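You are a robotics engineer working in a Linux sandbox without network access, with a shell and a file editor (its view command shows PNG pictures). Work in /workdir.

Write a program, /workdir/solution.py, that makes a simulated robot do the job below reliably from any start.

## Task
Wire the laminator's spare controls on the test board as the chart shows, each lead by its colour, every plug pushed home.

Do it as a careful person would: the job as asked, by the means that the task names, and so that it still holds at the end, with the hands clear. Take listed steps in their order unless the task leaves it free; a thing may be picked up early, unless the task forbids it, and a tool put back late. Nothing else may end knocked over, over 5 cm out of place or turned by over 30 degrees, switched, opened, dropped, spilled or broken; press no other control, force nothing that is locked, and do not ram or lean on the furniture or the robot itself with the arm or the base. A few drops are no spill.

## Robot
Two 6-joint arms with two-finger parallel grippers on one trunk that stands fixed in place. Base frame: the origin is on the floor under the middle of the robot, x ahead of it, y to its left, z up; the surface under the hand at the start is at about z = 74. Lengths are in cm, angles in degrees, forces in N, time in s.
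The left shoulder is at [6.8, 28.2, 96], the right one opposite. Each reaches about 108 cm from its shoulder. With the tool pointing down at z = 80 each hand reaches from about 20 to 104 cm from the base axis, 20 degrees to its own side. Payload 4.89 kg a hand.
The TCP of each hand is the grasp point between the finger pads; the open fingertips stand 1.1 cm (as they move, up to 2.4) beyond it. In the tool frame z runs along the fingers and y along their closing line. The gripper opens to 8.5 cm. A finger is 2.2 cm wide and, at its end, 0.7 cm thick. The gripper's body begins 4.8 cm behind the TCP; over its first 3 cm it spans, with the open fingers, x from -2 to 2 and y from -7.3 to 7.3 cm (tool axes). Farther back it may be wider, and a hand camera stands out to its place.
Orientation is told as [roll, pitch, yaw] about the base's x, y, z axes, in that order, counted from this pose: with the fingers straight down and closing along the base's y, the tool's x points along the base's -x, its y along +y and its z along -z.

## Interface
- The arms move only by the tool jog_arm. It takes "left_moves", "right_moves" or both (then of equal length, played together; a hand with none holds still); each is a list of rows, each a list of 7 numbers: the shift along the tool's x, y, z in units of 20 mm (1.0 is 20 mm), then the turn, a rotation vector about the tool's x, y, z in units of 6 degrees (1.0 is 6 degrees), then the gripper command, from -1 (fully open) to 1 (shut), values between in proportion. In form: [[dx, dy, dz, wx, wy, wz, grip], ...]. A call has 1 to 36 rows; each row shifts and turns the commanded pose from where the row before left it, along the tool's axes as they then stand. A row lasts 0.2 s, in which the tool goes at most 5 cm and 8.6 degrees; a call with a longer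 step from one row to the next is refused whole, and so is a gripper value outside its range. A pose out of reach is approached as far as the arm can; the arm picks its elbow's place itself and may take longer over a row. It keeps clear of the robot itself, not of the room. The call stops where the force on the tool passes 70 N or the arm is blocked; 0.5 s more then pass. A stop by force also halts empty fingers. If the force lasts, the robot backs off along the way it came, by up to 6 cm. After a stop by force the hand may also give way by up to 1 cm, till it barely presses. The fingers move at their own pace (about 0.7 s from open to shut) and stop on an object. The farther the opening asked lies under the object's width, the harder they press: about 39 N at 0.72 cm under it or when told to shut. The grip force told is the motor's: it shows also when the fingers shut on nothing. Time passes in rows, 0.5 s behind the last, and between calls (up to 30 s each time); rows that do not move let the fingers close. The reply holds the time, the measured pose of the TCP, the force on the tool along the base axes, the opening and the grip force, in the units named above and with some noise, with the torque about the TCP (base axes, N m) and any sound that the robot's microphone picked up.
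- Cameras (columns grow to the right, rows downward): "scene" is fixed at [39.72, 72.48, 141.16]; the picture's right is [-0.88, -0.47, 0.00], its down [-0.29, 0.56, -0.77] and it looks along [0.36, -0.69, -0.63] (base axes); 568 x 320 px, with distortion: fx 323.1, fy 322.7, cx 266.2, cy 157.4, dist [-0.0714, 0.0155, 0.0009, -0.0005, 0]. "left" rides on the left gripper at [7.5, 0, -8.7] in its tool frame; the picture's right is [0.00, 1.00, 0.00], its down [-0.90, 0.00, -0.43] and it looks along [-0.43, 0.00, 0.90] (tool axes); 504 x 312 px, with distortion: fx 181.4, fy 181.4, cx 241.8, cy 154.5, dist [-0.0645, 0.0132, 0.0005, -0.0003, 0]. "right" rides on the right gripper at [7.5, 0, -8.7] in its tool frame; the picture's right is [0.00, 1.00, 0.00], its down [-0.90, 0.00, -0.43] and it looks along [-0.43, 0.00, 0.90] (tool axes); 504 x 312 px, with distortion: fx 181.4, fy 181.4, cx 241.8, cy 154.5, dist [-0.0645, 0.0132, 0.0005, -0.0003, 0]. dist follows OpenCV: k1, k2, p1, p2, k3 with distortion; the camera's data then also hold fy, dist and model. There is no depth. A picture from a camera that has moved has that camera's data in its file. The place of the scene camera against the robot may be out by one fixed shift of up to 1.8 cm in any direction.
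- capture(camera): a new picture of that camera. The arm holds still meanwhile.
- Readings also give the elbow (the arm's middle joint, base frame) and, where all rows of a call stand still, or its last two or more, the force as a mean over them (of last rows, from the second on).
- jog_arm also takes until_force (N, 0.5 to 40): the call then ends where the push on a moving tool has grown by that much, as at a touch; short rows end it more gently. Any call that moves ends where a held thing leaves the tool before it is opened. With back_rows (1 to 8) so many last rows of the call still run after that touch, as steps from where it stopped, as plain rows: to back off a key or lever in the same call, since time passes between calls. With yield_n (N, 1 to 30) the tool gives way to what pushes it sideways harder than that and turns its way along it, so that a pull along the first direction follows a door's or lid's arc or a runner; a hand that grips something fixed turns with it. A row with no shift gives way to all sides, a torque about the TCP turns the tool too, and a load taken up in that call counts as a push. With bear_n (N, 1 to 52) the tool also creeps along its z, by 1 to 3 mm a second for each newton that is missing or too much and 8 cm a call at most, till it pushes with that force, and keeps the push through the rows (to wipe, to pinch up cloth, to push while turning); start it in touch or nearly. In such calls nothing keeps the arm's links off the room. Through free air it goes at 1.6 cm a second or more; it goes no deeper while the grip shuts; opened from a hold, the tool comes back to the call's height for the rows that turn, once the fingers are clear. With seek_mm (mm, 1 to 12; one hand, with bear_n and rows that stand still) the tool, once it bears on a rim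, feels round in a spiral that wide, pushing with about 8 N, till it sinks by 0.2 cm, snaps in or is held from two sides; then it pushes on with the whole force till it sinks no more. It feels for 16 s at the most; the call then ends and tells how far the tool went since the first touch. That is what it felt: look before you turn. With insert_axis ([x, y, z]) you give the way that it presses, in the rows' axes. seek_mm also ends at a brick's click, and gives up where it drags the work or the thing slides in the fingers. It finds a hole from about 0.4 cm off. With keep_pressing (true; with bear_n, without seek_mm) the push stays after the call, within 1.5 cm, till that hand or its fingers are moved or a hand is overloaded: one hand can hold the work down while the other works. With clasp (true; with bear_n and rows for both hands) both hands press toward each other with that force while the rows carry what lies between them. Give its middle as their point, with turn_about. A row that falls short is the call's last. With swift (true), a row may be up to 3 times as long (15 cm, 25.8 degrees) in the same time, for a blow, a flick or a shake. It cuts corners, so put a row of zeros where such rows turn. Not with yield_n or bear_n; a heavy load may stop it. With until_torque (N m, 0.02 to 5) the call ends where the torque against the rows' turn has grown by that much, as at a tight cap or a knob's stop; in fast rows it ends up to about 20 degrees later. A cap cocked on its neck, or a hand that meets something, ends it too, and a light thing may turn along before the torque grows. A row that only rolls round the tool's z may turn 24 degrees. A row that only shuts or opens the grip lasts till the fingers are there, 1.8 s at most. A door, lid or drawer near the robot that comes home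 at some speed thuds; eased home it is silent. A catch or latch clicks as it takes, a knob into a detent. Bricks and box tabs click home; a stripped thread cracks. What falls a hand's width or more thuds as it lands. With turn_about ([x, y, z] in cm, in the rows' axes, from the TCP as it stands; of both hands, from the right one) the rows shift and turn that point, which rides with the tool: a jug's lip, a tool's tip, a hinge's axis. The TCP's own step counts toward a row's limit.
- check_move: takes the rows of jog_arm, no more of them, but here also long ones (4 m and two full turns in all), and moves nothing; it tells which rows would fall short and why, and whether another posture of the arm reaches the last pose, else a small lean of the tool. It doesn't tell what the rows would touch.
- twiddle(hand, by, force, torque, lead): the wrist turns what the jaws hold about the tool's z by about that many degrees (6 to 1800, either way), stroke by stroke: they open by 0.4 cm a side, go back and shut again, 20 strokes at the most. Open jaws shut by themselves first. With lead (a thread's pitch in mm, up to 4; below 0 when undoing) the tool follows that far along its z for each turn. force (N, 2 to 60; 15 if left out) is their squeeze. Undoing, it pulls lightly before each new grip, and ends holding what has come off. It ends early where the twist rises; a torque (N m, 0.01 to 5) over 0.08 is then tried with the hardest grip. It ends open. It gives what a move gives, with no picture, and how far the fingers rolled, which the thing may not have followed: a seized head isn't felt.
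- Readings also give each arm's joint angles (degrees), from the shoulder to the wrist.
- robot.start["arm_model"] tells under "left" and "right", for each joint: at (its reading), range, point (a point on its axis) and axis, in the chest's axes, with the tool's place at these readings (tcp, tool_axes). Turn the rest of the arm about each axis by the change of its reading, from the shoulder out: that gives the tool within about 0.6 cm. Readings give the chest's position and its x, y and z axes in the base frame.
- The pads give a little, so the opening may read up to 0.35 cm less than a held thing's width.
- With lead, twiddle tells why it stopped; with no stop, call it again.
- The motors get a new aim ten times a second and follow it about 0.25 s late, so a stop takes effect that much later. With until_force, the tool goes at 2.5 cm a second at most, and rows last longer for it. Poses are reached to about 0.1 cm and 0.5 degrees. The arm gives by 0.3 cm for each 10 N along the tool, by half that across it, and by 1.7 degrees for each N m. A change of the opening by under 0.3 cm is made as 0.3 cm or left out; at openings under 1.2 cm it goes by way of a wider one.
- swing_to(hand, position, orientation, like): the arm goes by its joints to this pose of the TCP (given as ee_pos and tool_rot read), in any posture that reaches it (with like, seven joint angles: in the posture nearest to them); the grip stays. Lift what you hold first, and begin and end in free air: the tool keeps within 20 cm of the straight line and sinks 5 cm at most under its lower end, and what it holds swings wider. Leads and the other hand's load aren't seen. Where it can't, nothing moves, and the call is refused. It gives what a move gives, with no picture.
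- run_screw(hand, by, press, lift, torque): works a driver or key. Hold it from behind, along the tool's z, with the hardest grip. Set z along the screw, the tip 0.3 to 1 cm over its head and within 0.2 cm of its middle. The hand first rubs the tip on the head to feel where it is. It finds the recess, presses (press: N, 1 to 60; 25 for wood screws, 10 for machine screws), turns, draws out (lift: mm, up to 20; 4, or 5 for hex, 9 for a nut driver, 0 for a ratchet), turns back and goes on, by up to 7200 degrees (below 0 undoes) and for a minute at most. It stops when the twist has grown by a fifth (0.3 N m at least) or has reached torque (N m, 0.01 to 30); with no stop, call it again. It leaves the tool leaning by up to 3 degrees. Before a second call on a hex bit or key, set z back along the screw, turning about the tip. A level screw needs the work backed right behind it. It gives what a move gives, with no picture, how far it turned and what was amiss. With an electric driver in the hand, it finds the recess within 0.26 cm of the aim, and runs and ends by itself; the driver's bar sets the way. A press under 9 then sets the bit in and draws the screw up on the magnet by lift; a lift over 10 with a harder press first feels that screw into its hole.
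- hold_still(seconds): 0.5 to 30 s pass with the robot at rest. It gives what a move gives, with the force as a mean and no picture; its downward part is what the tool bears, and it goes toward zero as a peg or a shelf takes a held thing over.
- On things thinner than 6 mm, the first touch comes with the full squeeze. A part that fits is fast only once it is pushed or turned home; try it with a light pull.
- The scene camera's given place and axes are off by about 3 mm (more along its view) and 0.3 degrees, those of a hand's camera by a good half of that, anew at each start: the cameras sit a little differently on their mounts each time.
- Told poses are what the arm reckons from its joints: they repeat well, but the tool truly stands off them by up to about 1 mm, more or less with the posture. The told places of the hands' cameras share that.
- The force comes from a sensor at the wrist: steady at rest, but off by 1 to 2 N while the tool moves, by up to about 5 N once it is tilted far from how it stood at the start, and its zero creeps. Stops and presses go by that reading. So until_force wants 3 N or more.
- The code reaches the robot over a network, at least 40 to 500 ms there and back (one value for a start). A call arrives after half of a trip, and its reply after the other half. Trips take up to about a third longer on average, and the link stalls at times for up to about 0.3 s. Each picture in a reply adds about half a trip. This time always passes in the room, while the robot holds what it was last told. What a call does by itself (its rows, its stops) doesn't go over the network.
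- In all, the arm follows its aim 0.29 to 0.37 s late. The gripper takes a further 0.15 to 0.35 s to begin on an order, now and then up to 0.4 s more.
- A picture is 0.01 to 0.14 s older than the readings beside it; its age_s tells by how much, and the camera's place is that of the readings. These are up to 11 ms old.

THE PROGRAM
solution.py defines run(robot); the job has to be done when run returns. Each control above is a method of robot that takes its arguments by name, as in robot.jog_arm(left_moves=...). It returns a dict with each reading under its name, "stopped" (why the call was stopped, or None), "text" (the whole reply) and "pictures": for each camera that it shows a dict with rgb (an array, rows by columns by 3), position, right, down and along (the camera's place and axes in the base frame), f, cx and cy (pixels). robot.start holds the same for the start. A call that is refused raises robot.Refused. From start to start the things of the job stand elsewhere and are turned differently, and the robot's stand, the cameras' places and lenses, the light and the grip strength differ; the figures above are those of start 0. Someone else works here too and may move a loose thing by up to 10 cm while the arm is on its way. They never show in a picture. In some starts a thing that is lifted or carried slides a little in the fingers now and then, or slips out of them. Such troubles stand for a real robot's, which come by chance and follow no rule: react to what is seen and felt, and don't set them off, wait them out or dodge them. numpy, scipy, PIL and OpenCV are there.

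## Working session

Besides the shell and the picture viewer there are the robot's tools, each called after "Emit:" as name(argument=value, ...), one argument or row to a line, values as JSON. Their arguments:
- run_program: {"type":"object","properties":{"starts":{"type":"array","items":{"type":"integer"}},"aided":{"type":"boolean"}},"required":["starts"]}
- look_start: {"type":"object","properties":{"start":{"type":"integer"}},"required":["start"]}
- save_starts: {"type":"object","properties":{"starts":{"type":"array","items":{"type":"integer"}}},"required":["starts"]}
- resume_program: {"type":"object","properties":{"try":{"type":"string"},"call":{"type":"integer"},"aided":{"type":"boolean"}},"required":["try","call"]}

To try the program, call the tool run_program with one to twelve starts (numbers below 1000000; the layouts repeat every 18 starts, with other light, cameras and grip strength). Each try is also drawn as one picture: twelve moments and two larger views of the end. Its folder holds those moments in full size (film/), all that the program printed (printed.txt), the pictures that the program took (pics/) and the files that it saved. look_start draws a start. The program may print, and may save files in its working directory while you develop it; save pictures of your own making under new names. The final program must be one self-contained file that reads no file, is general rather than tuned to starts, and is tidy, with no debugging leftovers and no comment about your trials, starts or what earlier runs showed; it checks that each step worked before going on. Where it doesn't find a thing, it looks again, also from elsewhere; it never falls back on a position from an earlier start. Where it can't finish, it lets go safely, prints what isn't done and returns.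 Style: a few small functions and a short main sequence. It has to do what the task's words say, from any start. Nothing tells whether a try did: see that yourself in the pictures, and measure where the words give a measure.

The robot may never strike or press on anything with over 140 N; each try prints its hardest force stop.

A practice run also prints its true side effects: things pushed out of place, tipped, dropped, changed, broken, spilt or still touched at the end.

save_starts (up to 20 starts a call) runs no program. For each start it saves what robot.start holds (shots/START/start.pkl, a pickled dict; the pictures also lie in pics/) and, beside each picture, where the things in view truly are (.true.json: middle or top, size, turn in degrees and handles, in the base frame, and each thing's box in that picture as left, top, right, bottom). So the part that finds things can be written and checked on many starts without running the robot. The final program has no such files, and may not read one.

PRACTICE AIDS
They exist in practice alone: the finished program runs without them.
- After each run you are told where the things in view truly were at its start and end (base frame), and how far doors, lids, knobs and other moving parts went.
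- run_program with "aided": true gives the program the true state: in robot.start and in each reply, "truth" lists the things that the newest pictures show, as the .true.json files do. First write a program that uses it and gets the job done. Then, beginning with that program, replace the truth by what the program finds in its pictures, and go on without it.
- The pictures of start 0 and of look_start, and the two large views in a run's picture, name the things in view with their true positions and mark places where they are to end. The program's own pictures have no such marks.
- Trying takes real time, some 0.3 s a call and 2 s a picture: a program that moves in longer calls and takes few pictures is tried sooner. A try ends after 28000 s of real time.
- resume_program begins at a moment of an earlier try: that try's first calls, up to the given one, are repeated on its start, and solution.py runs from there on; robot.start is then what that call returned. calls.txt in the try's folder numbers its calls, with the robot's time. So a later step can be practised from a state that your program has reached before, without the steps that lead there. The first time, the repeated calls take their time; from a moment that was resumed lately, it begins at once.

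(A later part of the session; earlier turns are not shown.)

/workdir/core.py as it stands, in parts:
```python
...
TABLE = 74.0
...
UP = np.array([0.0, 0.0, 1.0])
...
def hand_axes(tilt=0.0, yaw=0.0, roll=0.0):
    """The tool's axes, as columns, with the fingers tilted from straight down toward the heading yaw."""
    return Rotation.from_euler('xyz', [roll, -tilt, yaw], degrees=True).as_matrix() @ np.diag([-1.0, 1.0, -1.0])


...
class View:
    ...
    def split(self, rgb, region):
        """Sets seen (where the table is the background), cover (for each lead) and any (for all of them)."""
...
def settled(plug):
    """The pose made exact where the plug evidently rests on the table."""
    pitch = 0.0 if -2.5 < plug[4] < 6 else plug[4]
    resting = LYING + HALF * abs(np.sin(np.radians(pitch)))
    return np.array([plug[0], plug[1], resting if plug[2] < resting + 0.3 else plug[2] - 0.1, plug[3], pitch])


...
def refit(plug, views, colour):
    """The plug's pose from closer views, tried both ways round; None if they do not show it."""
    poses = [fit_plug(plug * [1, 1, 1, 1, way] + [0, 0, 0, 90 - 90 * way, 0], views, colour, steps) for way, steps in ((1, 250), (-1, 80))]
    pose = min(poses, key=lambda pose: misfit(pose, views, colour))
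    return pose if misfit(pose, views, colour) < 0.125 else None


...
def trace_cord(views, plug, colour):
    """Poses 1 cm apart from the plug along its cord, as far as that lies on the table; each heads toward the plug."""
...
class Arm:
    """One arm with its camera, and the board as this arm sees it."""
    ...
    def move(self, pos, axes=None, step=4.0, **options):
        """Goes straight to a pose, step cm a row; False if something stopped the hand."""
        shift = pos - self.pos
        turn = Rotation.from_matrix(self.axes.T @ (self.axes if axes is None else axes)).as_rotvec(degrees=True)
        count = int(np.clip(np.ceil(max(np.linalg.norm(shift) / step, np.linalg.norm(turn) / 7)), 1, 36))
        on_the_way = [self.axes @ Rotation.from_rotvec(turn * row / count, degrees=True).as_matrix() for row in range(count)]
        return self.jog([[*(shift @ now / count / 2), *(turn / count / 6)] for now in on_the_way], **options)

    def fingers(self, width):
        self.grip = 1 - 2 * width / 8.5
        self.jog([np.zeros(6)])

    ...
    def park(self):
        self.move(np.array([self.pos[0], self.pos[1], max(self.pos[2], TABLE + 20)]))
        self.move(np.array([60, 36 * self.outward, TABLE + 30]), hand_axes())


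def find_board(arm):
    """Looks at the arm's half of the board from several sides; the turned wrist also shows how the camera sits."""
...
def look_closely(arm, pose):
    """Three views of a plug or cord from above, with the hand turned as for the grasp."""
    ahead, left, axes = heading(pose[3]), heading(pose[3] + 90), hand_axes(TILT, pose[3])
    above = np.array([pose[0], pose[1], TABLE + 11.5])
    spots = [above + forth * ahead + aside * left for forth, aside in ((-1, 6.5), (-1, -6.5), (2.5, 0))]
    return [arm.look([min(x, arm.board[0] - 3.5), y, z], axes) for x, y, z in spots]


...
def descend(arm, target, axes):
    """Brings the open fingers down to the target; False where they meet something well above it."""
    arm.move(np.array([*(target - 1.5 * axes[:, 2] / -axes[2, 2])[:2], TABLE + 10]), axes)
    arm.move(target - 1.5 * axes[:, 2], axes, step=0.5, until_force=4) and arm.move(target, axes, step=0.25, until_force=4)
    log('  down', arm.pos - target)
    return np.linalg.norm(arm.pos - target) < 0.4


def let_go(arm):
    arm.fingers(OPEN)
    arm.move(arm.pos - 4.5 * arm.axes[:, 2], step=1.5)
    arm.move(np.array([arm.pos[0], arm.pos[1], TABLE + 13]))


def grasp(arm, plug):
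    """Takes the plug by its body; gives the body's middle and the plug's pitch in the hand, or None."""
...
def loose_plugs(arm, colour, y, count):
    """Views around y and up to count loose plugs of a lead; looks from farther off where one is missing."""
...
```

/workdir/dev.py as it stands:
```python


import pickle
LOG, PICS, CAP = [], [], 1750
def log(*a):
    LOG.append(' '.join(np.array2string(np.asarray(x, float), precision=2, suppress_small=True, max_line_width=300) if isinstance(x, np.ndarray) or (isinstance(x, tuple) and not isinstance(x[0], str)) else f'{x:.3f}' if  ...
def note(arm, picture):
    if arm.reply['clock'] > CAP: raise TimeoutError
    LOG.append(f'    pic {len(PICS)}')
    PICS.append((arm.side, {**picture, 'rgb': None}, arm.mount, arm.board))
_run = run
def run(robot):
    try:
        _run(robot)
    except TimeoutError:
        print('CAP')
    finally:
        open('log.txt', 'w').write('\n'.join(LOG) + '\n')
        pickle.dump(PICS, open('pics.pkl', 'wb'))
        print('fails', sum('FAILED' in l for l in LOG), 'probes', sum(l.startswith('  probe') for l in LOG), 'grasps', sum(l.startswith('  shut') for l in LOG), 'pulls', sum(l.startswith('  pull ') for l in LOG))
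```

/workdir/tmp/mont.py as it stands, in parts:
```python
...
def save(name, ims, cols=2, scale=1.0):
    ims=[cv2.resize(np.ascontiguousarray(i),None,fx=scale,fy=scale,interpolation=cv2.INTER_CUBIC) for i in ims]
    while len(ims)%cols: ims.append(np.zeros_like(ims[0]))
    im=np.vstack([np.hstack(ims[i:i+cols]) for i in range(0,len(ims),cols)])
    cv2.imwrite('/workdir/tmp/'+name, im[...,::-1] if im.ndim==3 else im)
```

```bash
cd /workdir && python tmp/brief.py 010_start4 010_start9 010_start10 010_start11 010_start12 010_start14
```

```text
===== 010_start4

A-blu t16 #4 c[0.0 0.0] (74,33 z0.8 y-3 p1) h0.0 w1.40 to(75,57 y0 r5.8) laid
A-blu t68 #10 c[0.3] (70,39 z0.8 y-60 p1) h0.3 s w1.36 to(73,53 y0 r2.2) laid
A-blu t120 #16
A-pur t125 #19
A-red t132 #22 c[0.0 0.0] (80,7 z0.8 y9 p1) h0.0 w1.40 to(75,30 y0 r5.9) laid
A-red t186 #28 c[0.3] (73,12 z1.0 y-53 p-9) h1.2
A-red t200 #34 c[2.3] PULL0.3@(65,20 y-25)+(-4,2) pw0.28 f0 ->(-4,2)
A-red t226 #37 c[0.1] (71,15 z0.8 y-34 p0) h0.6 w1.40 to(72,24 y-30 r4.4) laid
A-red t271 #43
A-ora t292 #50
A-whi t300 #53 c[0.0 0.0] (76,-12 z1.0 y-20 p2) h0.0 w1.36 to(75,6 y0 r6.1) laid
A-whi t350 #59 c[0.1] (72,-11 z0.9 y-52 p1) h0.1 w1.40 to(74,5 y-30 r2.5) laid
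A-whi t398 #65
A-yel t404 #68
A-gre t415 #74 c[0.0 0.0] (81,-37 z0.8 y-35 p1) h0.0 w1.40 to(75,-12 y0 r6.1) s LAID[-0.16, 0.04, 0.63]
A-gre t471 #80 c[0.1] (70,-28 z0.7 y-50 p1) h0.1 w1.40 to(76,-17 y20 r0.6) laid
A-gre t517 #86
A-gre t526 #89
bla2 t532 #92 c[0.1 3.7] (71,-8 z0.6 y45 p-3) h0.0 w1.40 s P1(0,0 d0.33) push28!
bla1 t589 #98 c[4.3] PULL3.4@(73,-22 y60)+(-4,-7) s dz0.3 pw0.28 f2 ->(-4,-7)
bla1 t618 #101 c[1.5] PULL2.2@(70,-29 y93)+(0,-8) s dz0.3 pw0.32 f4 ->(0,-8)
bla1 t649 #104 c[0.1] (70,-31 z0.6 y118 p-0) h0.1 w1.36 s P1(0,0 d0.35) push28!
A-yel t697 #110
gre2 t710 #116 c[0.0 0.2] (74,-24 z0.8 y47 p-2) h0.0 w1.40 s P1(0,0 d0.21) push28!
gre1 t757 #122 c[0.2] (71,-18 z1.1 y64 p-21) h0.1 w1.40 s P1(0,0 d0.83) push28!
A-whi t804 #128
yel2 t809 #131 c[4.0 2.5] PULL1.4@(72,2 y-60)+(-2,3) pw0.32 f1 ->(-2,4)
yel2 t835 #134
A-ora t849 #140
whi2 t856 #143 c[0.1 0.9] (73,7 z1.1 y-17 p-8) h0.5 w1.40 s P2(0,1 d0.23) push28:0.39 push40!
whi1 t916 #149 c[1.9] PULL1.2@(70,-7 y85)+(-0,-3) pw0.32 f2 ->(-0,-3)
whi1 t943 #152 c[1.9] PULL0.7@(69,-11 y78)+(-1,-3) pw0.32 f1 ->(-1,-3)
whi1 t970 #155 c[0.6] (71,2 z1.0 y81 p-6) h0.2 w1.40 s P1(0,0 d0.27) push28! checks -0.5/.08 -0.4/.05 0.1/.03 -0.0/.04 0.1/.04 -0.0/.04
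A-red t282 #167
ora2 t1045 #170 c[0.0 0.0] (80,15 z0.8 y-1 p1) h0.0 w1.40 s P1(0,0 d0.48) push28!
ora1 t1093 #176 c[0.2] (79,17 z0.7 y57 p1) h0.1 w1.36 s P1(0,0 d0.55) push28!
A-pur t1136 #182
red2 t1141 #185 c[0.0 0.0] (72,24 z0.8 y-24 p-1) h0.0 w1.40 s P1(0,0 d0.37) push28!
red1 t1190 #191 c[0.1] (76,29 z0.8 y49 p-2) h0.0 w1.36 s P1(0,0 d0.45) push28!
A-blu t1236 #197
pur2 t1241 #200 c[0.0 0.0] (76,41 z0.8 y-5 p1) h0.0 w1.40 s P1(0,0 d0.78) push28!
pur1 t1293 #206 c[0.3] (77,40 z0.8 y65 p0) h0.1 w1.36 s P1(0,0 d0.99) push28!
blu2 t1340 #212 c[0.0 0.0] (74,53 z0.8 y6 p-1) h0.0 w1.40 s P1(0,0 d0.87) push28!
blu1 t1389 #218 c[0.1] (75,55 z0.8 y62 p-1) h0.1 w1.36 s P1(0,0 d0.81) push28! checks 0.1/.05 0.2/.03 -0.0/.03 0.1/.03 0.1/.03 0.1/.03 0.1/.03 -0.0/.04
yel2 t1039 #232 checks -0.5/.08 -0.3/.05 0.1/.03 -0.0/.04 0.1/.04 0.1/.04
yel2 t1494 #244 checks -0.5/.08 -0.4/.05 0.1/.03 -0.0/.05 0.1/.05 0.1/.04
===== 010_start9

A-blu t19 #4 c[0.0 0.0] (78,31 z0.7 y-22 p1) h0.0 w1.37 to(75,54 y0 r5.8) laid
A-blu t78 #10 c[0.1] (72,35 z0.8 y-55 p1) h0.1 w1.39 to(76,50 y10 r2.3) laid
A-blu t134 #16
A-pur t141 #19
A-red t149 #22 c[0.0 0.0] (80,9 z0.7 y-27 p1) h0.0 w1.37 to(75,29 y0 r5.9) s s LAID[-0.03, 0.1, 1.43]
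A-red t209 #28 c[0.3] (71,10 z0.7 y-71 p2) h0.1 w1.37 to(80,21 y30 r-0.1) laid
A-red t264 #34
A-ora t291 #41
A-whi t301 #44 c[0.0 0.0] (80,-13 z1.0 y-29 p1) h0.0 w1.39 to(75,12 y0 r5.9) LAID[0.22, -2.89, 0.01]
A-whi t359 #50 c[2.5] PULL0.8@(67,-2 y-44)+(-5,5) s dz0.2 pw0.31 f1 ->(-5,5)
A-whi t390 #53 c[1.2] (67,-2 z1.0 y-43 p-1) h0.5 w1.39 to(75,7 y-10 r2.4) laid
A-whi t443 #59
A-yel t450 #62
A-gre t457 #65 c[0.0 0.9] (82,-35 z0.8 y-11 p1) h0.0 w1.39 to(75,-14 y0 r6.1) laid
A-gre t515 #71 c[1.8] PULL0.3@(68,-28 y-36)+(-5,4) pw0.24 f0 ->(-5,4)
A-gre t545 #74 c[1.0] (68,-28 z0.8 y-38 p1) h0.1 w1.39 to(74,-18 y10 r4.0) laid
A-gre t600 #80
A-gre t611 #83
bla2 t618 #86 c[0.0 0.0] (74,-29 z0.6 y10 p-2) h0.0 w1.39 s P1(0,0 d0.53) push28!
bla1 t672 #92 c[0.1] (74,-24 z0.6 y64 p-1) h0.1 w1.37 s P1(0,0 d0.46) push28!
A-yel t724 #98
gre2 t731 #101 c[0.0 0.0] (74,-18 z0.8 y17 p-1) h0.0 w1.39 s P1(0,0 d0.71) push28!
gre1 t789 #107 c[0.1] (75,-16 z0.8 y60 p-2) h0.1 w1.39 s P1(0,0 d1.04) push28!
A-whi t841 #113
yel2 t847 #116 c[0.0 0.0] (73,-6 z0.8 y-16 p2) h0.0 w1.39 s P1(0,0 d0.77) push28!
yel1 t904 #122 c[0.4] (76,-3 z0.7 y68 p2) h0.1 w1.37 s P1(0,0 d1.06) push28!
A-ora t957 #128
whi2 t964 #131 c[0.0 0.0] (75,6 z1.0 y-1 p-1) h0.0 w1.39 s P1(0,0 d0.31) push28!
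whi1 t1023 #137 c[2.0] PULL2.0@(69,-10 y61)+(-1,-3) pw0.31 f1 ->(-1,-3)
whi1 t1053 #140 c[0.1] (75,1 z0.9 y62 p-2) h0.1 w1.39 s P1(0,0 d0.63) push28! checks -0.3/.05 -0.3/.06 0.1/.03 -0.0/.05 0.2/.04 0.3/.05 -0.0/.04 0.1/.06
A-red t279 #154
ora2 t1146 #157 c[2.9 4.0] PULL1.4@(68,22 y42)+(-7,-6) pw0.31 f0 ->(-7,-6)
ora2 t1179 #160 c[4.7 4.7] PULL1.2@(65,16 y74)+(-2,-8) pw0.31 f-0 ->(-2,-8)
ora2 t1211 #163 c[5.2 5.6] PULL4.1@(62,11 y49)+(2,-2) s dz0.5
ora2 t1234 #166 c[7.0 4.7] PULL2.6@(63,6 y87)+(-0,-9) pw0.31 f0 ->(-0,-9)
ora2 t1267 #169 c[5.0 5.2] PULL0.6@(62,-3 y92)+(0,-9) pw0.29 f0 ->(0,-9)
ora2 t1302 #172 c[4.7 4.5] PULL5.3@(61,-8 y57)+(2,-2) s dz0.6
ora2 t1325 #175 c[3.3 5.4] PULL1.4@(63,-13 y102)+(2,-9) pw0.29 f0 ->(2,-9)
ora2 t1370 #181 c[5.1] PULL3.7@(61,-27 y99)+(1,-6) dz8.5
A-pur t1409 #187
red2 t1417 #190 c[0.1 0.1] (72,-9 z0.8 y68 p-9) h0.8 w1.37 s P1(0,0 d0.29) push28!
red1 t1482 #196 c[0.1] NONE
red1 t1499 #202 c[5.6]
red1 t1509 #205 c[7.8]
red1 t1517 #208 c[9.6]
red1 t1525 #211 c[11.7]
red1 t1532 #214 c[13.7]
red1 t1540 #217 c[15.9]
A-blu t1547 #220
pur2 t1556 #223 c[0.0 0.0] (77,42 z0.8 y-28 p1) h0.0 w1.39 s P1(0,0 d0.95) push28!
pur1 t1614 #229 c[1.0] (80,35 z0.8 y68 p0) h0.1 w1.39 s P1(0,0 d0.94) push28!
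blu2 t1665 #235 c[0.2 0.5] (75,42 z1.0 y71 p-15) h0.1 w1.39 s P1(0,0 d0.95) push28!
blu1 t1716 #241 c[0.2] (72,42 z0.8 y65 p-0) h0.1 w1.39 s P1(0,0 d0.85) push28!
===== 010_start10

A-blu t19 #4 c[0.0 0.0] (80,33 z0.8 y-7 p1) h0.0 w1.36 to(75,53 y0 r5.9) laid
A-blu t77 #10 c[0.1] (74,35 z1.0 y-39 p-11) h0.1 w1.41 to(76,49 y20 r2.6) laid
A-blu t130 #16
A-pur t137 #19
A-red t144 #22 c[0.0 0.1] (75,10 z0.8 y42 p3) h0.0 w1.41 to(75,29 y0 r5.9) laid
A-red t205 #28 c[0.3] (69,14 z1.0 y-71 p7) h1.6
A-red t221 #34 c[2.4] PULL0.5@(64,26 y-53)+(-2,2) pw0.29 f0 ->(-2,2)
A-red t253 #37 c[0.2] (68,17 z0.9 y-63 p7) h0.6 w1.41 to(71,24 y0 r3.8) laid
A-red t305 #43
A-ora t328 #50
A-whi t337 #53 c[0.0 0.0] (68,-11 z0.8 y21 p0) h0.0 w1.41 to(75,9 y0 r6.0) laid
A-whi t395 #59 c[0.3] (69,-8 z0.9 y-62 p-1) h1.0 s dz0.2 w1.41 to(73,5 y0 r3.2) laid
A-whi t448 #65
A-yel t455 #68
A-gre t462 #71 c[0.0 0.2] (74,-26 z0.8 y-11 p1) h0.6 w1.41 to(72,-4 y0 r4.5) laid
A-gre t520 #77 c[0.1] (67,-20 z0.7 y-54 p1) h0.1 w1.41 to(74,-16 y10 r-0.5) laid
A-gre t573 #83
A-gre t584 #86
bla2 t591 #89 c[4.3 2.6] PULL7.0@(66,-4 y-9)+(-5,1) s dz0.2 pw1.41 f1
bla2 t616 #92 c[4.3 1.6] PULL2.5@(61,-4 y10)+(1,5) s dz0.3 pw0.24 f1 ->(1,5)
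bla2 t646 #95 c[3.9 9.2] PULL2.7@(66,-0 y-30)+(-4,2) s dz0.2 pw0.33 f2 ->(-4,3)
bla2 t678 #98 c[6.2 3.1]
bla2 t693 #104 c[6.2 5.8]
bla2 t708 #110 c[7.9 9.6]
bla2 t716 #113 c[10.2 6.4]
bla2 t730 #119 c[9.9 11.5]
A-yel t738 #122
gre2 t746 #125 c[0.0 0.0] (74,-15 z0.8 y-16 p-0) h0.0 w1.36 s P1(0,0 d1.06) push28!
gre1 t803 #131 c[0.9] (70,-6 z1.2 y91 p-13) h0.5 w1.41 s P1(0,0 d0.76) push28!
A-whi t856 #137
yel2 t863 #140 c[0.0 0.0] (80,-8 z0.7 y25 p2) h0.0 w1.41 s P1(0,0 d0.87) push28!
yel1 t918 #146 c[0.1] (79,-3 z0.7 y47 p1) h0.0 w1.41 s P1(0,0 d0.98) push28!
A-ora t967 #152
whi2 t973 #155 c[0.0 0.0] (73,5 z0.8 y6 p-2) h0.0 w1.41 s P1(0,0 d0.59) push28!
whi1 t1033 #161 c[1.0] (75,3 z0.8 y71 p-1) h0.1 w1.36 s P1(0,0 d0.40) push28! checks 0.1/.03 -0.0/.05 0.2/.04 0.2/.05 -0.0/.05 -0.0/.05
A-red t317 #173
ora2 t1111 #176 c[0.0 0.0] (78,15 z0.7 y-7 p2) h0.0 w1.41 s P1(0,0 d0.41) push28!
ora1 t1169 #182 c[0.1] (78,17 z0.7 y60 p1) h0.1 w1.41 P1(0,0 d0.65)
A-pur t1217 #188
red2 t1225 #191 c[0.0 0.0] (71,25 z0.7 y-0 p-0) h0.0 w1.36 s P1(0,0 d0.59) push28!
red1 t1281 #197 c[0.7] (73,25 z0.7 y92 p-3) h0.1 w1.41 s P1(0,0 d0.35) push28!
A-blu t1333 #203
pur2 t1339 #206 c[0.0 0.0] (71,39 z0.7 y21 p1) h0.0 w1.36 s P1(0,0 d0.92) push28!
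pur1 t1398 #212 c[0.5] (72,40 z0.7 y82 p1) h0.1 w1.41 s P1(0,0 d0.69) push28!
blu2 t1452 #218 c[0.2 0.2] (76,49 z0.8 y28 p-3) h0.0 w1.41 s P1(0,0 d0.85) push28!
blu1 t1507 #224 c[0.1] (75,52 z0.7 y53 p-3) h0.1 w1.41 s P1(0,0 d0.78) push28! checks 0.3/.04 0.1/.04 0.1/.05 0.2/.03 0.2/.03 0.2/.03 0.2/.03 0.1/.03
bla2 t1104 #238 c[3.5 0.6] (72,-15 z0.7 y53 p0) h1.3
bla2 t1600 #244 c[2.6 3.0] PULL1.2@(70,-20 y89)+(-0,-6) s dz0.3 pw0.11 f2
bla2 t1629 #247 c[0.1 2.9] (74,-15 z0.7 y41 p-3) h0.1 w1.41 s P1(0,0 d0.51) push28!
bla1 t1688 #253 c[3.5]
bla1 t1695 #256 c[5.2]
bla1 t1702 #259 c[16.2]
bla1 t1709 #262 c[9.2]
bla1 t1717 #265 c[11.3] checks -0.2/.05 -0.0/.04 -0.0/.04 0.2/.04 0.1/.05 -0.0/.04 -0.0/.06
bla1 t1749 #275
===== 010_start11

A-blu t16 #4 c[0.0 0.0] (77,30 z0.8 y-5 p1) h0.0 w1.40 to(75,53 y0 r5.9) laid
A-blu t71 #10 c[0.4] (71,35 z1.0 y-62 p-6) h1.1
A-blu t86 #16 c[2.4] PULL0.5@(64,44 y-38)+(-2,2) pw0.27 f0 ->(-2,2)
A-blu t114 #19 c[0.2] (70,38 z1.2 y-44 p-2) h1.0 w1.40 to(73,49 y0 r2.9) laid
A-blu t164 #25
A-pur t170 #28
A-red t178 #31 c[0.0 0.0] (77,9 z0.7 y-16 p1) h0.0 w1.40 to(75,30 y0 r5.9) laid
A-red t233 #37 c[0.6] (71,12 z0.8 y-58 p-3) h1.2
A-red t247 #43 c[2.5] PULL0.4@(68,17 y-59)+(-3,4) pw0.27 f-0 ->(-3,4)
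A-red t276 #46 c[1.1] (68,17 z0.8 y-55 p1) h0.1 w1.40 to(73,26 y10 r4.0) laid
A-red t326 #52
A-ora t348 #59
A-whi t357 #62 c[0.0 0.1] (74,-13 z0.9 y-13 p1) h0.0 w1.40 to(75,4 y0 r6.2) laid
A-whi t407 #68 c[0.1] (71,-13 z0.8 y-50 p1) h0.1 w1.40 to(76,-1 y0 r0.4) laid
A-whi t455 #74
A-yel t461 #77
A-gre t467 #80 c[0.0 0.0] (81,-35 z0.7 y-10 p1) h0.0 w1.40 to(76,-11 y-10 r5.9) laid
A-gre t523 #86 c[1.9] PULL0.6@(69,-23 y-60)+(-3,5) pw0.27 f1 ->(-3,5)
A-gre t553 #89 c[1.1] (69,-23 z0.8 y-60 p1) h0.1 w1.40 to(74,-18 y-20 r4.1) laid
A-gre t602 #95
A-gre t612 #98
bla2 t619 #101 c[0.0 0.0] (74,-28 z0.6 y-20 p-1) h0.0 w1.40 s P1(0,0 d0.52) push28!
bla1 t668 #107 c[0.1] (77,-23 z0.6 y53 p-3) h0.1 w1.36 s P1(0,0 d0.47) push28!
A-yel t714 #113
gre2 t720 #116 c[0.0 0.0] (74,-18 z0.8 y-19 p-0) h0.0 w1.40 s P1(0,0 d0.84) push28!
gre1 t773 #122 c[0.1] (78,-14 z0.8 y56 p-2) h0.1 w1.36 s P1(0,0 d0.92) push28!
A-whi t819 #128
yel2 t825 #131 c[1.5 0.0] (79,-6 z0.7 y-36 p2) h0.0 w1.36 s P1(0,0 d0.85) push28!
yel1 t877 #137 c[0.1] (78,1 z0.8 y53 p6) h0.1 w1.40 s P1(0,0 d1.08) push28!
A-ora t923 #143
whi2 t928 #146 c[5.0 8.8]
whi2 t935 #149 c[5.0 3.2] PULL4.2@(72,-16 y51)+(-3,-3) pw0.47 f1 s ->(-1,-1)
whi2 t968 #152 c[2.1 5.2] PULL7.1@(76,-19 y87)+(-0,-8) pw0.27 f2 s ->(0,-1)
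whi2 t997 #155 c[3.8 4.0] PULL4.1@(77,-13 y97)+(-5,-1) s dz0.3 pw0.35 f2 s ->(-1,0)
whi2 t1026 #158 c[2.5 3.4] PULL5.7@(76,-14 y98)+(-3,-1) s dz0.3 pw0.23 f3 ->(-3,-1)
whi2 t1058 #161 c[0.2 1.8] (74,-9 z0.8 y115 p-4) h0.1 w1.36 s P1(0,0 d0.47) push28!
whi1 t1114 #167 c[10.8] PULL1.3@(74,8 y-31)+(-3,2) pw0.27 f2 ->(-3,2)
whi1 t1140 #170 c[10.6] PULL0.6@(72,9 y-14)+(-9,2) pw0.31 f1 s ->(-5,1) checks -0.2/.04 -0.3/.06 -0.1/.06 0.1/.03 0.2/.04 0.2/.04 -0.5/.14
A-red t338 #180
ora2 t1199 #183 c[0.0 0.0] (75,15 z0.8 y10 p2) h0.0 w1.40 s P1(0,0 d0.49) push28!
ora1 t1251 #189 c[0.3] (75,18 z0.7 y69 p0) h0.1 w1.36 s P1(0,0 d0.31) push28!
A-pur t1298 #195
red2 t1304 #198 c[0.0 0.0] (73,26 z0.8 y15 p-1) h0.0 w1.40 s P1(0,0 d0.44) push28!
red1 t1355 #204 c[0.1] (75,28 z0.7 y51 p-1) h0.1 w1.40 s P1(0,0 d0.30) push28!
A-blu t1402 #210
pur2 t1407 #213 c[2.6 3.2] PULL0.2@(65,36 y26)+(-3,-1) pw0.31 f0 ->(-3,-1)
pur2 t1433 #216 c[0.5 0.2] (71,39 z0.8 y25 p1) h0.4 s w1.36 s P1(0,0 d0.96) push28!
pur1 t1484 #222 c[0.5] (72,40 z0.8 y81 p0) h0.1 w1.40 s P1(0,0 d0.94) push28!
blu2 t1534 #228 c[0.0 0.0] (74,50 z0.8 y5 p-3) h0.0 w1.40 s P1(0,0 d1.07) push28!
blu1 t1581 #234 c[0.1] (76,52 z0.8 y53 p-2) h0.1 w1.36 s P1(0,0 d0.73) push28! checks 0.2/.04 -0.0/.07 0.1/.04 0.2/.03 0.2/.03 0.1/.04 0.2/.03 0.1/.03
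whi1 t1192 #248 c[1.8] PULL3.3@(68,5 y-1)+(-3,0) pw0.31 f2 s ->(-2,-0)
whi1 t1675 #251 c[0.8] (81,7 z0.9 y19 p1) h1.4
whi1 t1688 #257 c[2.9] PULL1.3@(68,3 y5)+(-6,-0) s dz0.2 pw0.31 f2 s ->(-2,-0)
whi1 t1716 #260 c[0.8] (80,6 z0.8 y22 p-1) h0.9 w1.40 s P1(0,0 d0.40) push28!
===== 010_start12

A-blu t17 #4 c[0.0 0.1] (82,31 z0.8 y-37 p2) h0.0 w1.40 to(75,51 y0 r5.9) laid
A-blu t71 #10 c[0.1] (76,32 z0.8 y-53 p1) h0.1 w1.35 to(71,50 y-30 r2.2) s laid
A-blu t121 #16
A-pur t132 #22
A-red t140 #25 c[0.0 0.0] (81,10 z0.8 y-4 p1) h0.0 w1.40 to(75,29 y0 r5.9) laid
A-red t191 #31 c[1.5] PULL1.4@(63,19 y-90)+(0,9) pw0.33 f1 ->(0,9)
A-red t222 #34 c[2.5] PULL2.6@(62,24 y-85)+(-1,7) pw0.35 f1 ->(-1,7)
A-red t252 #37 c[2.3] PULL2.4@(62,31 y-106)+(1,4) pw0.33 f-0 ->(1,4)
A-red t282 #40 c[2.3] PULL2.5@(62,32 y-106)+(2,6) pw0.33 f0 ->(2,6)
A-red t314 #43 c[2.3] PULL2.5@(64,31 y-51)+(-3,4) pw0.33 f-0 ->(-3,4)
A-red t343 #46 c[1.6] PULL4.7@(64,30 y-50)+(2,2) pw0.47 f0 ->(2,2)
A-ora t389 #53
A-whi t397 #56 c[0.1 0.0] (74,-13 z0.9 y20 p0) h0.0 w1.40 to(75,1 y0 r4.3) laid
A-whi t446 #62 c[0.0] (74,-14 z0.8 y-37 p1) h0.0 w1.40 to(75,-3 y30 r2.1) laid
A-whi t491 #68
A-yel t497 #71
A-gre t503 #74 c[0.0 0.2] (81,-33 z0.7 y-17 p1) h0.0 w1.40 to(75,-14 y0 r6.1) laid
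A-gre t553 #80 c[0.1] (73,-30 z0.8 y-42 p1) h0.2 w1.35 to(75,-19 y0 r6.0) laid
A-gre t600 #86
A-gre t609 #89
bla2 t615 #92 c[0.0 0.0] (81,-28 z0.6 y0 p-3) h0.0 w1.40 s P1(0,0 d0.54) push28!
bla1 t663 #98 c[0.0] (81,-23 z0.6 y40 p-3) h0.0 w1.35 s P1(0,0 d0.36) push28!
A-yel t708 #104
gre2 t714 #107 c[0.0 0.0] (75,-20 z0.7 y5 p0) h0.0 w1.40 s P1(0,0 d0.80) push28!
gre1 t762 #113 c[0.2] (76,-15 z0.7 y59 p-1) h0.1 w1.35 s P1(0,0 d0.97) push28!
A-whi t807 #119
yel2 t812 #122 c[0.9 2.8] (66,17 z0.8 y-72 p3) h0.1 w1.40 s P2(0,1 d0.81) push28!
yel1 t878 #128 c[5.2]
yel1 t883 #131 c[3.4] PULL2.7@(72,-9 y89)+(-0,-5) pw0.25 f0 ->(-0,-5)
yel1 t912 #134 c[1.4] (72,1 z0.9 y83 p-11) h1.0 w1.40 s P1(0,0 d0.78) push28!
A-ora t962 #140
whi2 t966 #143 c[3.8 4.5] PULL0.2@(71,-9 y7)+(-4,-1) pw0.28 f0 ->(-4,-0)
whi2 t992 #146 c[0.2 1.5] (73,-9 z0.8 y10 p-1) h0.4 w1.40 s P1(0,0 d0.40) push28!
whi1 t1038 #152 c[0.0] (76,-6 z0.9 y44 p-1) h0.1 s dz0.3 w1.40 s P1(0,0 d0.42) push28! checks -0.2/.05 -0.2/.05 0.1/.03 -0.0/.04 0.1/.05 0.3/.05 -0.0/.03 0.1/.04
A-red t380 #166 c[0.6 0.0] (70,26 z0.9 y40 p-8) h0.0 w1.35 to(75,35 y0 r5.7) laid
A-red t1163 #172 c[0.6] (70,12 z0.9 y-70 p-2) h1.1
A-red t1176 #178 c[2.5] PULL0.3@(65,20 y-44)+(-3,3) pw0.25 f1 ->(-3,3)
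A-red t1205 #181 c[0.2] (70,16 z1.1 y-40 p5) h1.8
A-red t1218 #187 c[2.2] PULL0.8@(64,21 y-46)+(-2,2) pw0.33 f1 ->(-2,2)
A-red t1245 #190 c[0.2] (67,18 z1.0 y-39 p-6) h1.0
A-red t1258 #196 c[2.2] PULL1.2@(63,22 y-48)+(2,2) pw0.25 f1 ->(2,2)
ora2 t1286 #199 c[0.0 0.0] (77,20 z0.8 y31 p2) h0.0 w1.40 s P1(0,0 d0.23) push28!
ora1 t1341 #205 c[0.4] (74,17 z0.8 y74 p1) h0.1 w1.40 s P1(0,0 d0.17) push28!
A-pur t1387 #211
red2 t1393 #214 c[0.0 0.0] (70,18 z0.8 y-44 p1) h0.0 w1.40 s P1(0,0 d0.36) push28!
red1 t1443 #220 c[0.0] (76,34 z0.8 y36 p-5) h0.0 w1.35 s P2(0,1 d0.33) push28!
A-blu t1493 #226
pur2 t1505 #232 c[4.5 9.2] PULL1.1@(67,46 y-39)+(-2,2) s dz0.3 pw0.25 f2 ->(-2,2)
pur2 t1533 #235 c[2.8 1.9] PULL3.2@(65,45 y-2)+(-3,0) s dz0.3 pw0.00 f1
pur2 t1554 #238 c[0.8 4.4] (72,47 z0.9 y18 p4) h0.1 w1.40 s P3(0,-1 d0.65) push28:1. s push40!
pur1 t1619 #244 c[12.8]
pur1 t1633 #250 c[5.9]
pur1 t1645 #256 c[6.5] PULL2.4@(76,29 y-87)+(-0,5) s dz0.2 pw0.00 f0
pur1 t1667 #259 c[9.0] PULL6.3@(76,27 y-99)+(-5,-0) pw0.20 f1 ->(-5,-0)
pur1 t1697 #262 c[9.2] PULL3.8@(76,26 y-128)+(4,5) pw0.25 f0 ->(4,5)
blu2 t1729 #265 c[1.3 2.0] (74,47 z0.9 y73 p-8) h1.2
blu2 t1745 #271
===== 010_start14

A-blu t16 #4 c[0.0 0.0] (70,31 z0.8 y17 p1) h0.0 w1.40 to(75,53 y0 r5.9) laid
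A-blu t71 #10 c[0.5] (69,33 z1.0 y-65 p-10) h1.7
A-blu t82 #16 c[2.5] PULL0.3@(64,41 y-46)+(-2,2) pw0.29 f-0 ->(-2,2)
A-blu t108 #19 c[0.2] (69,36 z0.9 y-51 p1) h1.0
A-blu t122 #25 c[2.2] PULL0.6@(63,42 y-42)+(-2,2) pw0.36 f-0 ->(-2,2)
A-blu t148 #28 c[0.2] (67,38 z0.8 y-47 p1) h0.8 s w1.40 to(73,48 y10 r3.5) laid
A-blu t195 #34
A-pur t201 #37
A-red t208 #40 c[0.7 0.0] (82,10 z0.8 y-1 p2) h0.0 w1.40 to(75,21 y0 r6.2) laid
A-red t255 #46 c[0.0] (81,4 z0.8 y-33 p1) h0.0 w1.40 to(75,16 y0 r6.1) s LAID[0.04, -0.02, 0.95]
A-red t298 #52
A-ora t318 #59
A-whi t331 #65 c[0.0 0.0] (76,-14 z0.9 y-21 p1) h0.0 w1.40 to(71,8 y0 r5.7) laid
A-whi t382 #71 c[0.2] (67,-9 z0.9 y-57 p1) h0.8 w1.40 to(73,4 y30 r1.7) laid
A-whi t429 #77
A-yel t434 #80
A-gre t440 #83 c[9.8 0.0] (81,-37 z0.8 y7 p1) h0.0 w1.40 to(75,-14 y0 r6.1) laid
A-gre t493 #89 c[0.1] (73,-33 z1.0 y-51 p-7) h0.3 w1.40 to(76,-18 y20 r3.7) laid
A-gre t538 #95
A-gre t546 #98
bla2 t553 #101 c[0.0 0.0] (80,-29 z0.6 y13 p-1) h0.0 w1.40 s P1(0,0 d0.43) push28!
bla1 t600 #107 c[0.1] (79,-24 z0.6 y45 p-2) h0.0 w1.36 s P1(0,0 d0.40) push28!
A-yel t639 #113
gre2 t644 #116 c[0.4 0.0] (76,-17 z0.9 y23 p-2) h0.2 w1.40 s P1(0,0 d0.84) push28!
gre1 t691 #122 c[0.1] (75,-16 z0.8 y60 p-1) h0.1 w1.36 s P1(0,0 d0.85) push28!
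A-whi t735 #128
yel2 t740 #131 c[0.0 0.0] (81,-6 z0.7 y6 p2) h0.0 w1.40 s P1(0,0 d0.93) push28!
yel1 t786 #137 c[0.1] (80,-4 z0.8 y53 p2) h0.1 w1.40 s P1(0,0 d0.80) push28!
A-ora t828 #143
whi2 t832 #146 c[0.0 0.0] (73,4 z0.9 y33 p-0) h0.0 w1.40 s P1(0,0 d0.44) push28!
whi1 t880 #152 c[0.6] (72,3 z0.9 y75 p-1) h0.1 w1.36 s P1(0,0 d0.48) push28! checks -0.3/.05 -0.5/.08 -0.1/.05 0.1/.03 0.2/.04 0.2/.04 0.1/.04 -0.0/.07
A-red t309 #166
ora2 t948 #169 c[9.2 5.0] PULL4.2@(69,13 y9)+(-1,-3) s dz0.3 pw0.36 f2 ->(-1,-3)
ora2 t971 #172 c[2.3] PULL3.9@(68,10 y-0)+(-0,-3) s dz0.2 pw0.36 f2 ->(0,-3)
ora2 t1001 #178 c[0.6 5.9] (73,7 z0.8 y-5 p1) h0.7 s dz0.4 w1.36 s P1(0,0 d0.20) push28!
ora1 t1045 #184 c[3.7] PULL5.4@(71,-6 y23)+(-3,-1) pw0.32 f0 s ->(-1,-1)
ora1 t1069 #187 c[3.3] PULL8.0@(76,-0 y86)+(-3,0) pw0.29 f1 ->(-3,0)
ora1 t1094 #190 c[1.0] (74,5 z0.8 y91 p1) h0.3 w1.40 s P1(0,0 d0.31) push28!
A-pur t1139 #196
red2 t1144 #199 c[0.3 0.7] (73,11 z0.7 y59 p0) h0.1 w1.40 s P1(0,0 d0.43) push28!
red1 t1190 #205 c[9.5]
red1 t1195 #208 c[12.0]
red1 t1200 #211 c[14.0]
red1 t1205 #214 c[16.2]
red1 t1210 #217 c[18.1]
red1 t1216 #220 c[20.1]
red1 t1222 #223 c[22.3]
A-blu t1228 #226
pur2 t1235 #229 c[0.0 0.0] (79,38 z0.8 y13 p1) h0.0 w1.40 s P1(0,0 d0.94) push28!
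pur1 t1280 #235 c[0.3] (77,40 z0.8 y64 p0) h0.1 w1.36 s P1(0,0 d0.95) push28!
blu2 t1323 #241 c[0.0 0.0] (73,48 z0.8 y15 p-3) h0.0 w1.36 s P1(0,0 d0.92) push28!
blu1 t1368 #247 c[0.1] (75,51 z0.8 y56 p-1) h0.1 w1.40 s P1(0,0 d0.82) push28! checks 0.2/.05 -0.0/.07 -0.0/.05 0.1/.03 0.1/.03 0.1/.03 0.1/.03
red1 t1431 #260 c[10.4]
red1 t1438 #263 c[12.5]
red1 t1444 #266 c[14.5]
red1 t1451 #269 c[16.2]
red1 t1458 #272 c[18.5]
red1 t1463 #275 c[20.3]
red1 t1469 #278 c[22.3]
red1 t1476 #281 c[24.0] checks 0.2/.04 0.1/.06 -0.0/.05 0.1/.04 0.2/.03 0.1/.03 0.1/.03
red1 t1499 #291 c[10.1]
red1 t1507 #294 c[12.2]
red1 t1515 #297 c[14.5]
red1 t1521 #300 c[16.4]
red1 t1526 #303 c[18.3]
red1 t1532 #306 c[19.6]
red1 t1539 #309 c[22.2]
red1 t1545 #312 c[24.3] checks 0.3/.05 0.1/.05 -0.0/.06 0.2/.04 0.1/.03 0.1/.03 0.1/.04
```

View /workdir/tmp/a.png

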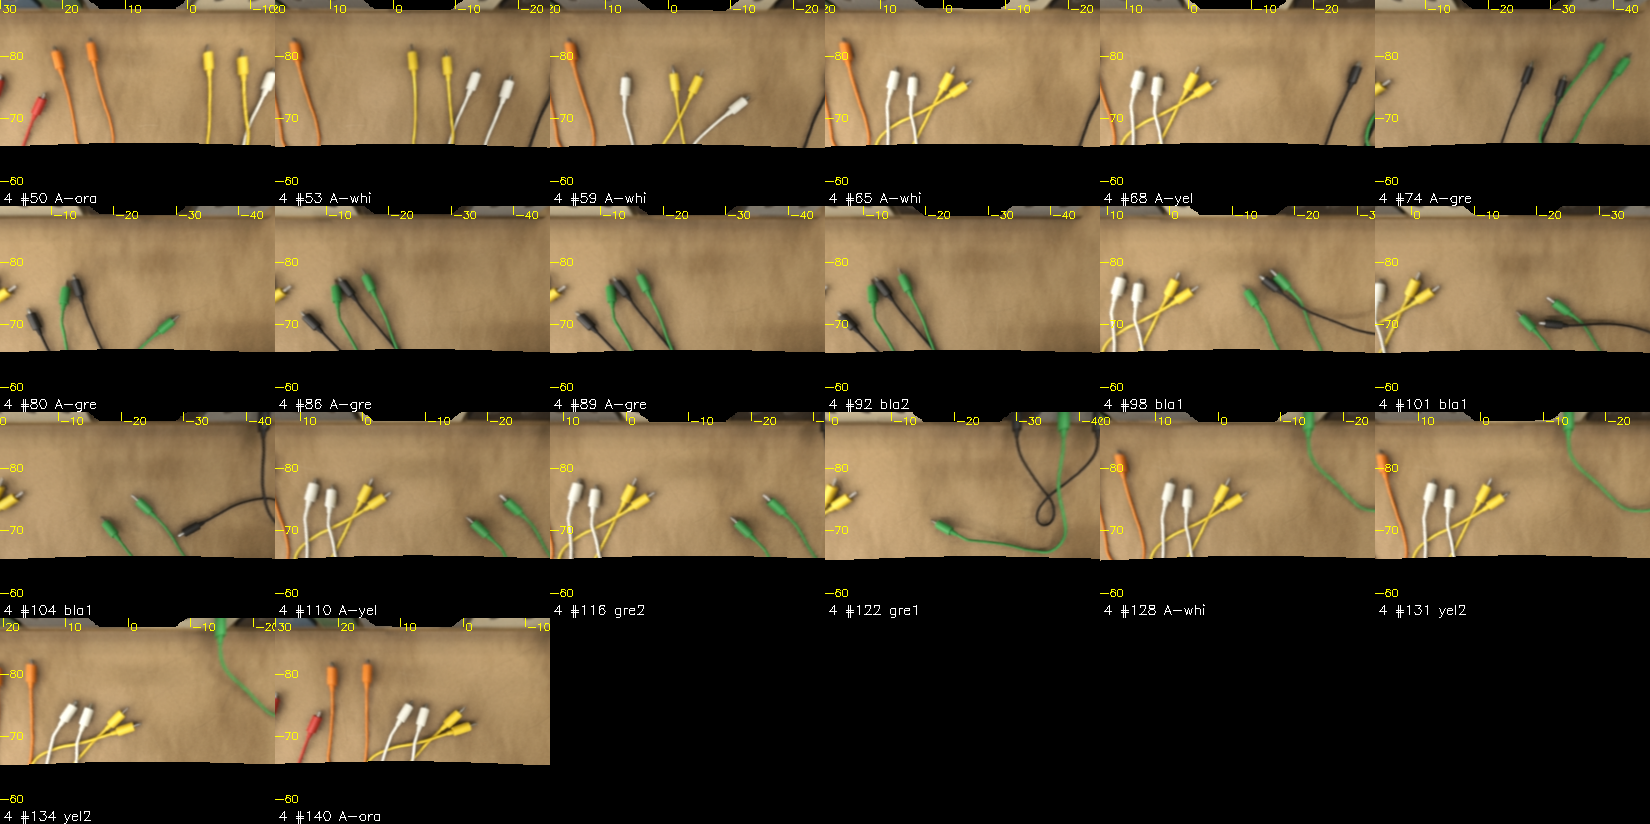

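View /workdir/start0/pics/000_scene.png

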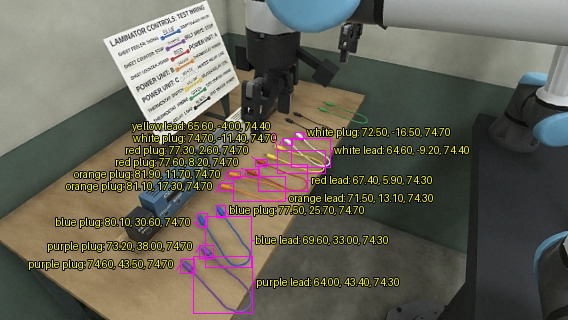

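```bash
cd /workdir && cp core.py tmp/core_v4.py && cat tmp/mont.py && cat > tmp/exp1.py <<'EOF'

def snap(robot, name):
    from PIL import Image
    for cam in ('right',):
        Image.fromarray(np.uint8(robot.capture(camera=cam)['pictures'][cam]['rgb'])).save(f'x_{name}_{cam}.png')

def job(robot):
    L, R = Arm(robot, 'left'), Arm(robot, 'right')
    L.park(); R.park()
    find_board(L)
    R.move(np.array([62, -5, 98.]), hand_axes(0, 90))
    R.move(np.array([66, 8, 88.]), hand_axes(65, 90))
    views, plugs = loose_plugs(L, 'purple', 38, 2)
    plugs.sort(key=lambda p: p[1])
    snap(robot, '00')
    k = 1
    # by the cord
    for index, hs in ((5, (5, 12, 22)), (9, (6, 12, 22)), (16, (8, 16, 24))):
        views, plugs = loose_plugs(L, 'purple', 40, 2)
        plugs.sort(key=lambda p: p[1])
        cord = trace_cord(views, plugs[-1], 'purple')
        log('cord', len(cord), np.array(plugs))
        pinch = cord[min(index, len(cord) - 2)]
        target = np.array([pinch[0], pinch[1], TABLE + 2.5])
        descend(L, target, hand_axes(0, pinch[3]))
        L.fingers(0.1)
        log('w', L.width)
        for h in hs:
            L.move(target + h * UP, step=1)
            snap(robot, f'{k:02d}_c{index}_h{h}'); k += 1
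        L.move(target + 0.5 * UP, step=1, until_force=5)
        let_go(L)
        snap(robot, f'{k:02d}_c{index}_down'); k += 1
    views, plugs = loose_plugs(L, 'purple', 40, 2)
    log('plugs', np.array(plugs))
    plug = max(plugs, key=lambda p: p[1])
    pose = refit(plug, look_closely(L, plug), 'purple')
    grasp(L, settled(pose))
    p0, a0 = L.pos.copy(), L.axes.copy()
    for h in (8, 16, 24, 32, 40):
        L.move(p0 + h * UP, step=1)
        snap(robot, f'{k:02d}_p_h{h}'); k += 1
    for t in (30, 60):
        L.move(p0 + 30 * UP, a0 @ Rotation.from_euler('y', t, degrees=True).as_matrix(), step=1)
        snap(robot, f'{k:02d}_p_t{t}'); k += 1
    L.move(p0 + 16 * UP, a0, step=1)
    snap(robot, f'{k:02d}_p_16'); k += 1
    L.move(p0 + 0.3 * UP, a0, step=1, until_force=5)
    let_go(L)
    snap(robot, f'{k:02d}_p_down'); k += 1
_run = job
EOF
cat core.py dev.py tmp/exp1.py > solution.py
```

```text
import pickle, sys, numpy as np, cv2
def load(s): return pickle.load(open(f'/workdir/runs/005_start{s}/log.pkl','rb'))
def save(name, ims, cols=2, scale=1.0):
    ims=[cv2.resize(np.ascontiguousarray(i),None,fx=scale,fy=scale,interpolation=cv2.INTER_CUBIC) for i in ims]
    while len(ims)%cols: ims.append(np.zeros_like(ims[0]))
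    im=np.vstack([np.hstack(ims[i:i+cols]) for i in range(0,len(ims),cols)])
    cv2.imwrite('/workdir/tmp/'+name, im[...,::-1] if im.ndim==3 else im)
```

Emit:
run_program(
  starts=[0],
)

```text
start 0: the program crashed; ended at 152 s after 96 calls; force stops 0; side effects: none; picture: runs/011_start0/film.png
truly, at the start (base frame, cm): blue lead middle [69.6, 33.0, 74.3]; blue plug middle [80.1, 30.6, 74.7], turned -118.0 degrees; blue plug middle [77.5, 25.7, 74.7], turned -118.0 degrees; purple lead middle [64.0, 43.4, 74.3]; purple plug middle [74.6, 43.5, 74.7], turned -104.0 degrees; purple plug middle [73.2, 38.0, 74.7], turned -104.0 degrees; red lead middle [67.4, 5.9, 74.3]; red plug middle [77.6, 8.2, 74.7], turned -93.0 degrees; red plug middle [77.3, 2.6, 74.7], turned -93.0 degrees; orange lead middle [71.5, 13.1, 74.3]; orange plug middle [81.1, 17.3, 74.7], turned -82.0 degrees; orange plug middle [81.9, 11.7, 74.7], turned -82.0 degrees; white lead middle [64.6, -9.2, 74.4]; white plug middle [74.7, -11.4, 74.7], turned -116.0 degrees; white plug middle [72.5, -16.5, 74.7], turned -120.0 degrees; yellow lead middle [65.6, -4.0, 74.4]
truly, at the end (base frame, cm): blue lead middle [69.6, 33.0, 74.3]; blue plug middle [80.1, 30.6, 74.7], turned -118.0 degrees; blue plug middle [77.5, 25.7, 74.7], turned -118.0 degrees; purple lead middle [59.7, 55.7, 67.9]; purple plug middle [63.4, 62.2, 68.1], turned -108.0 degrees; purple plug middle [59.3, 54.8, 52.2], turned -125.0 degrees; red lead middle [67.4, 5.9, 74.3]; red plug middle [77.6, 8.2, 74.7], turned -93.0 degrees; red plug middle [77.3, 2.6, 74.7], turned -93.0 degrees; orange lead middle [71.5, 13.1, 74.3]; orange plug middle [81.1, 17.3, 74.7], turned -82.0 degrees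; orange plug middle [81.9, 11.7, 74.7], turned -82.0 degrees; white lead middle [64.6, -9.2, 74.4]; white plug middle [74.7, -11.4, 74.7], turned -116.0 degrees; white plug middle [72.5, -16.5, 74.7], turned -120.0 degrees; yellow lead middle [65.6, -4.0, 74.4]
fails 0 probes 0 grasps 0 pulls 0
Traceback (most recent call last):
  File "solution.py", line 640, in run
    _run(robot)
    ~~~~^^^^^^^
  File "solution.py", line 684, in job
    grasp(L, settled(pose))
             ~~~~~~~^^^^^^
  File "solution.py", line 213, in settled
    pitch = 0.0 if -2.5 < plug[4] < 6 else plug[4]
                          ~~~~^^^
TypeError: 'NoneType' object is not subscriptable
```

```bash
cd /workdir && grep -v pic runs/011_start0/log.txt | head -60; cat > tmp/xs.py <<'EOF'
import sys,glob,cv2,numpy as np
from mont import save
ims=[]
for f in sorted(glob.glob(f'/workdir/runs/{sys.argv[1]}/**/x_*.png',recursive=True)):
    im=np.ascontiguousarray(cv2.imread(f)[::-1,::-1,::-1]); cv2.putText(im,f.split('x_')[-1][:-10],(3,14),0,0.5,(255,255,0)); ims.append(im)
save('a.png',ims,4,0.8); print(len(ims))
EOF
cd tmp && python xs.py 011_start0
```

```text
board [86.98  0.98 -0.05 -0.01 -0.01 -0.16  0.51  0.08 -0.04] 29 0.023
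  cand purple [ 73.07  38.16  74.78 -14.54   2.07] 0.015
  cand purple [ 74.48  43.58  74.76 -13.92   0.64] 0.014
  cand purple [ 74.    43.63  74.81 165.24  11.02] 0.098
  cand purple [ 72.43  38.27  74.72 160.03  -2.84] 0.106
  cand purple [ 74.46  43.51  74.74 -14.68   0.04] 0.013
  cand purple [ 73.06  38.09  74.75 -15.19   1.9 ] 0.015
  cand purple [ 72.58  38.21  74.73 159.84   4.02] 0.104
  cand purple [ 74.14  43.66  74.79 167.42  17.84] 0.093
cord 16 [[ 73.06  38.09  74.75 -15.19   1.9 ]
 [ 74.46  43.51  74.74 -14.68   0.04]]
  down [-0.02 -0.02 -0.02]
w 0.330
  cand purple [ 74.59  43.27  74.81 -18.48   1.96] 0.014
  cand purple [ 73.25  39.61  74.8  -16.07   1.91] 0.015
  cand purple [ 73.96  43.53  74.78 167.4    1.39] 0.102
  cand purple [ 72.69  39.82  74.8  168.58   0.23] 0.105
cord 16 [[ 73.25  39.61  74.8  -16.07   1.91]
 [ 74.59  43.27  74.81 -18.48   1.96]]
  down [-0.01 -0.01  0.03]
w 0.300
  cand purple [ 73.05  42.06  74.79 -22.64   2.37] 0.013
  cand purple [ 74.87  45.53  74.78 -37.59   2.09] 0.013
  cand purple [ 74.38  45.93  74.69 138.24  -0.9 ] 0.100
  cand purple [ 58.94  47.27  74.78 170.1    5.68] 0.121
cord 18 [[ 73.05  42.06  74.79 -22.64   2.37]
 [ 74.87  45.53  74.78 -37.59   2.09]]
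  down [ 0.04 -0.01 -0.05]
w 0.330
  cand purple [63.65 61.17 76.41 46.68 36.16] 0.074
  cand purple [  58.94   55.97   73.96 -137.41   -5.17] 0.070
plugs [[  58.94   55.97   73.96 -137.41   -5.17]
 [  63.65   61.17   76.41   46.68   36.16]]
13
```

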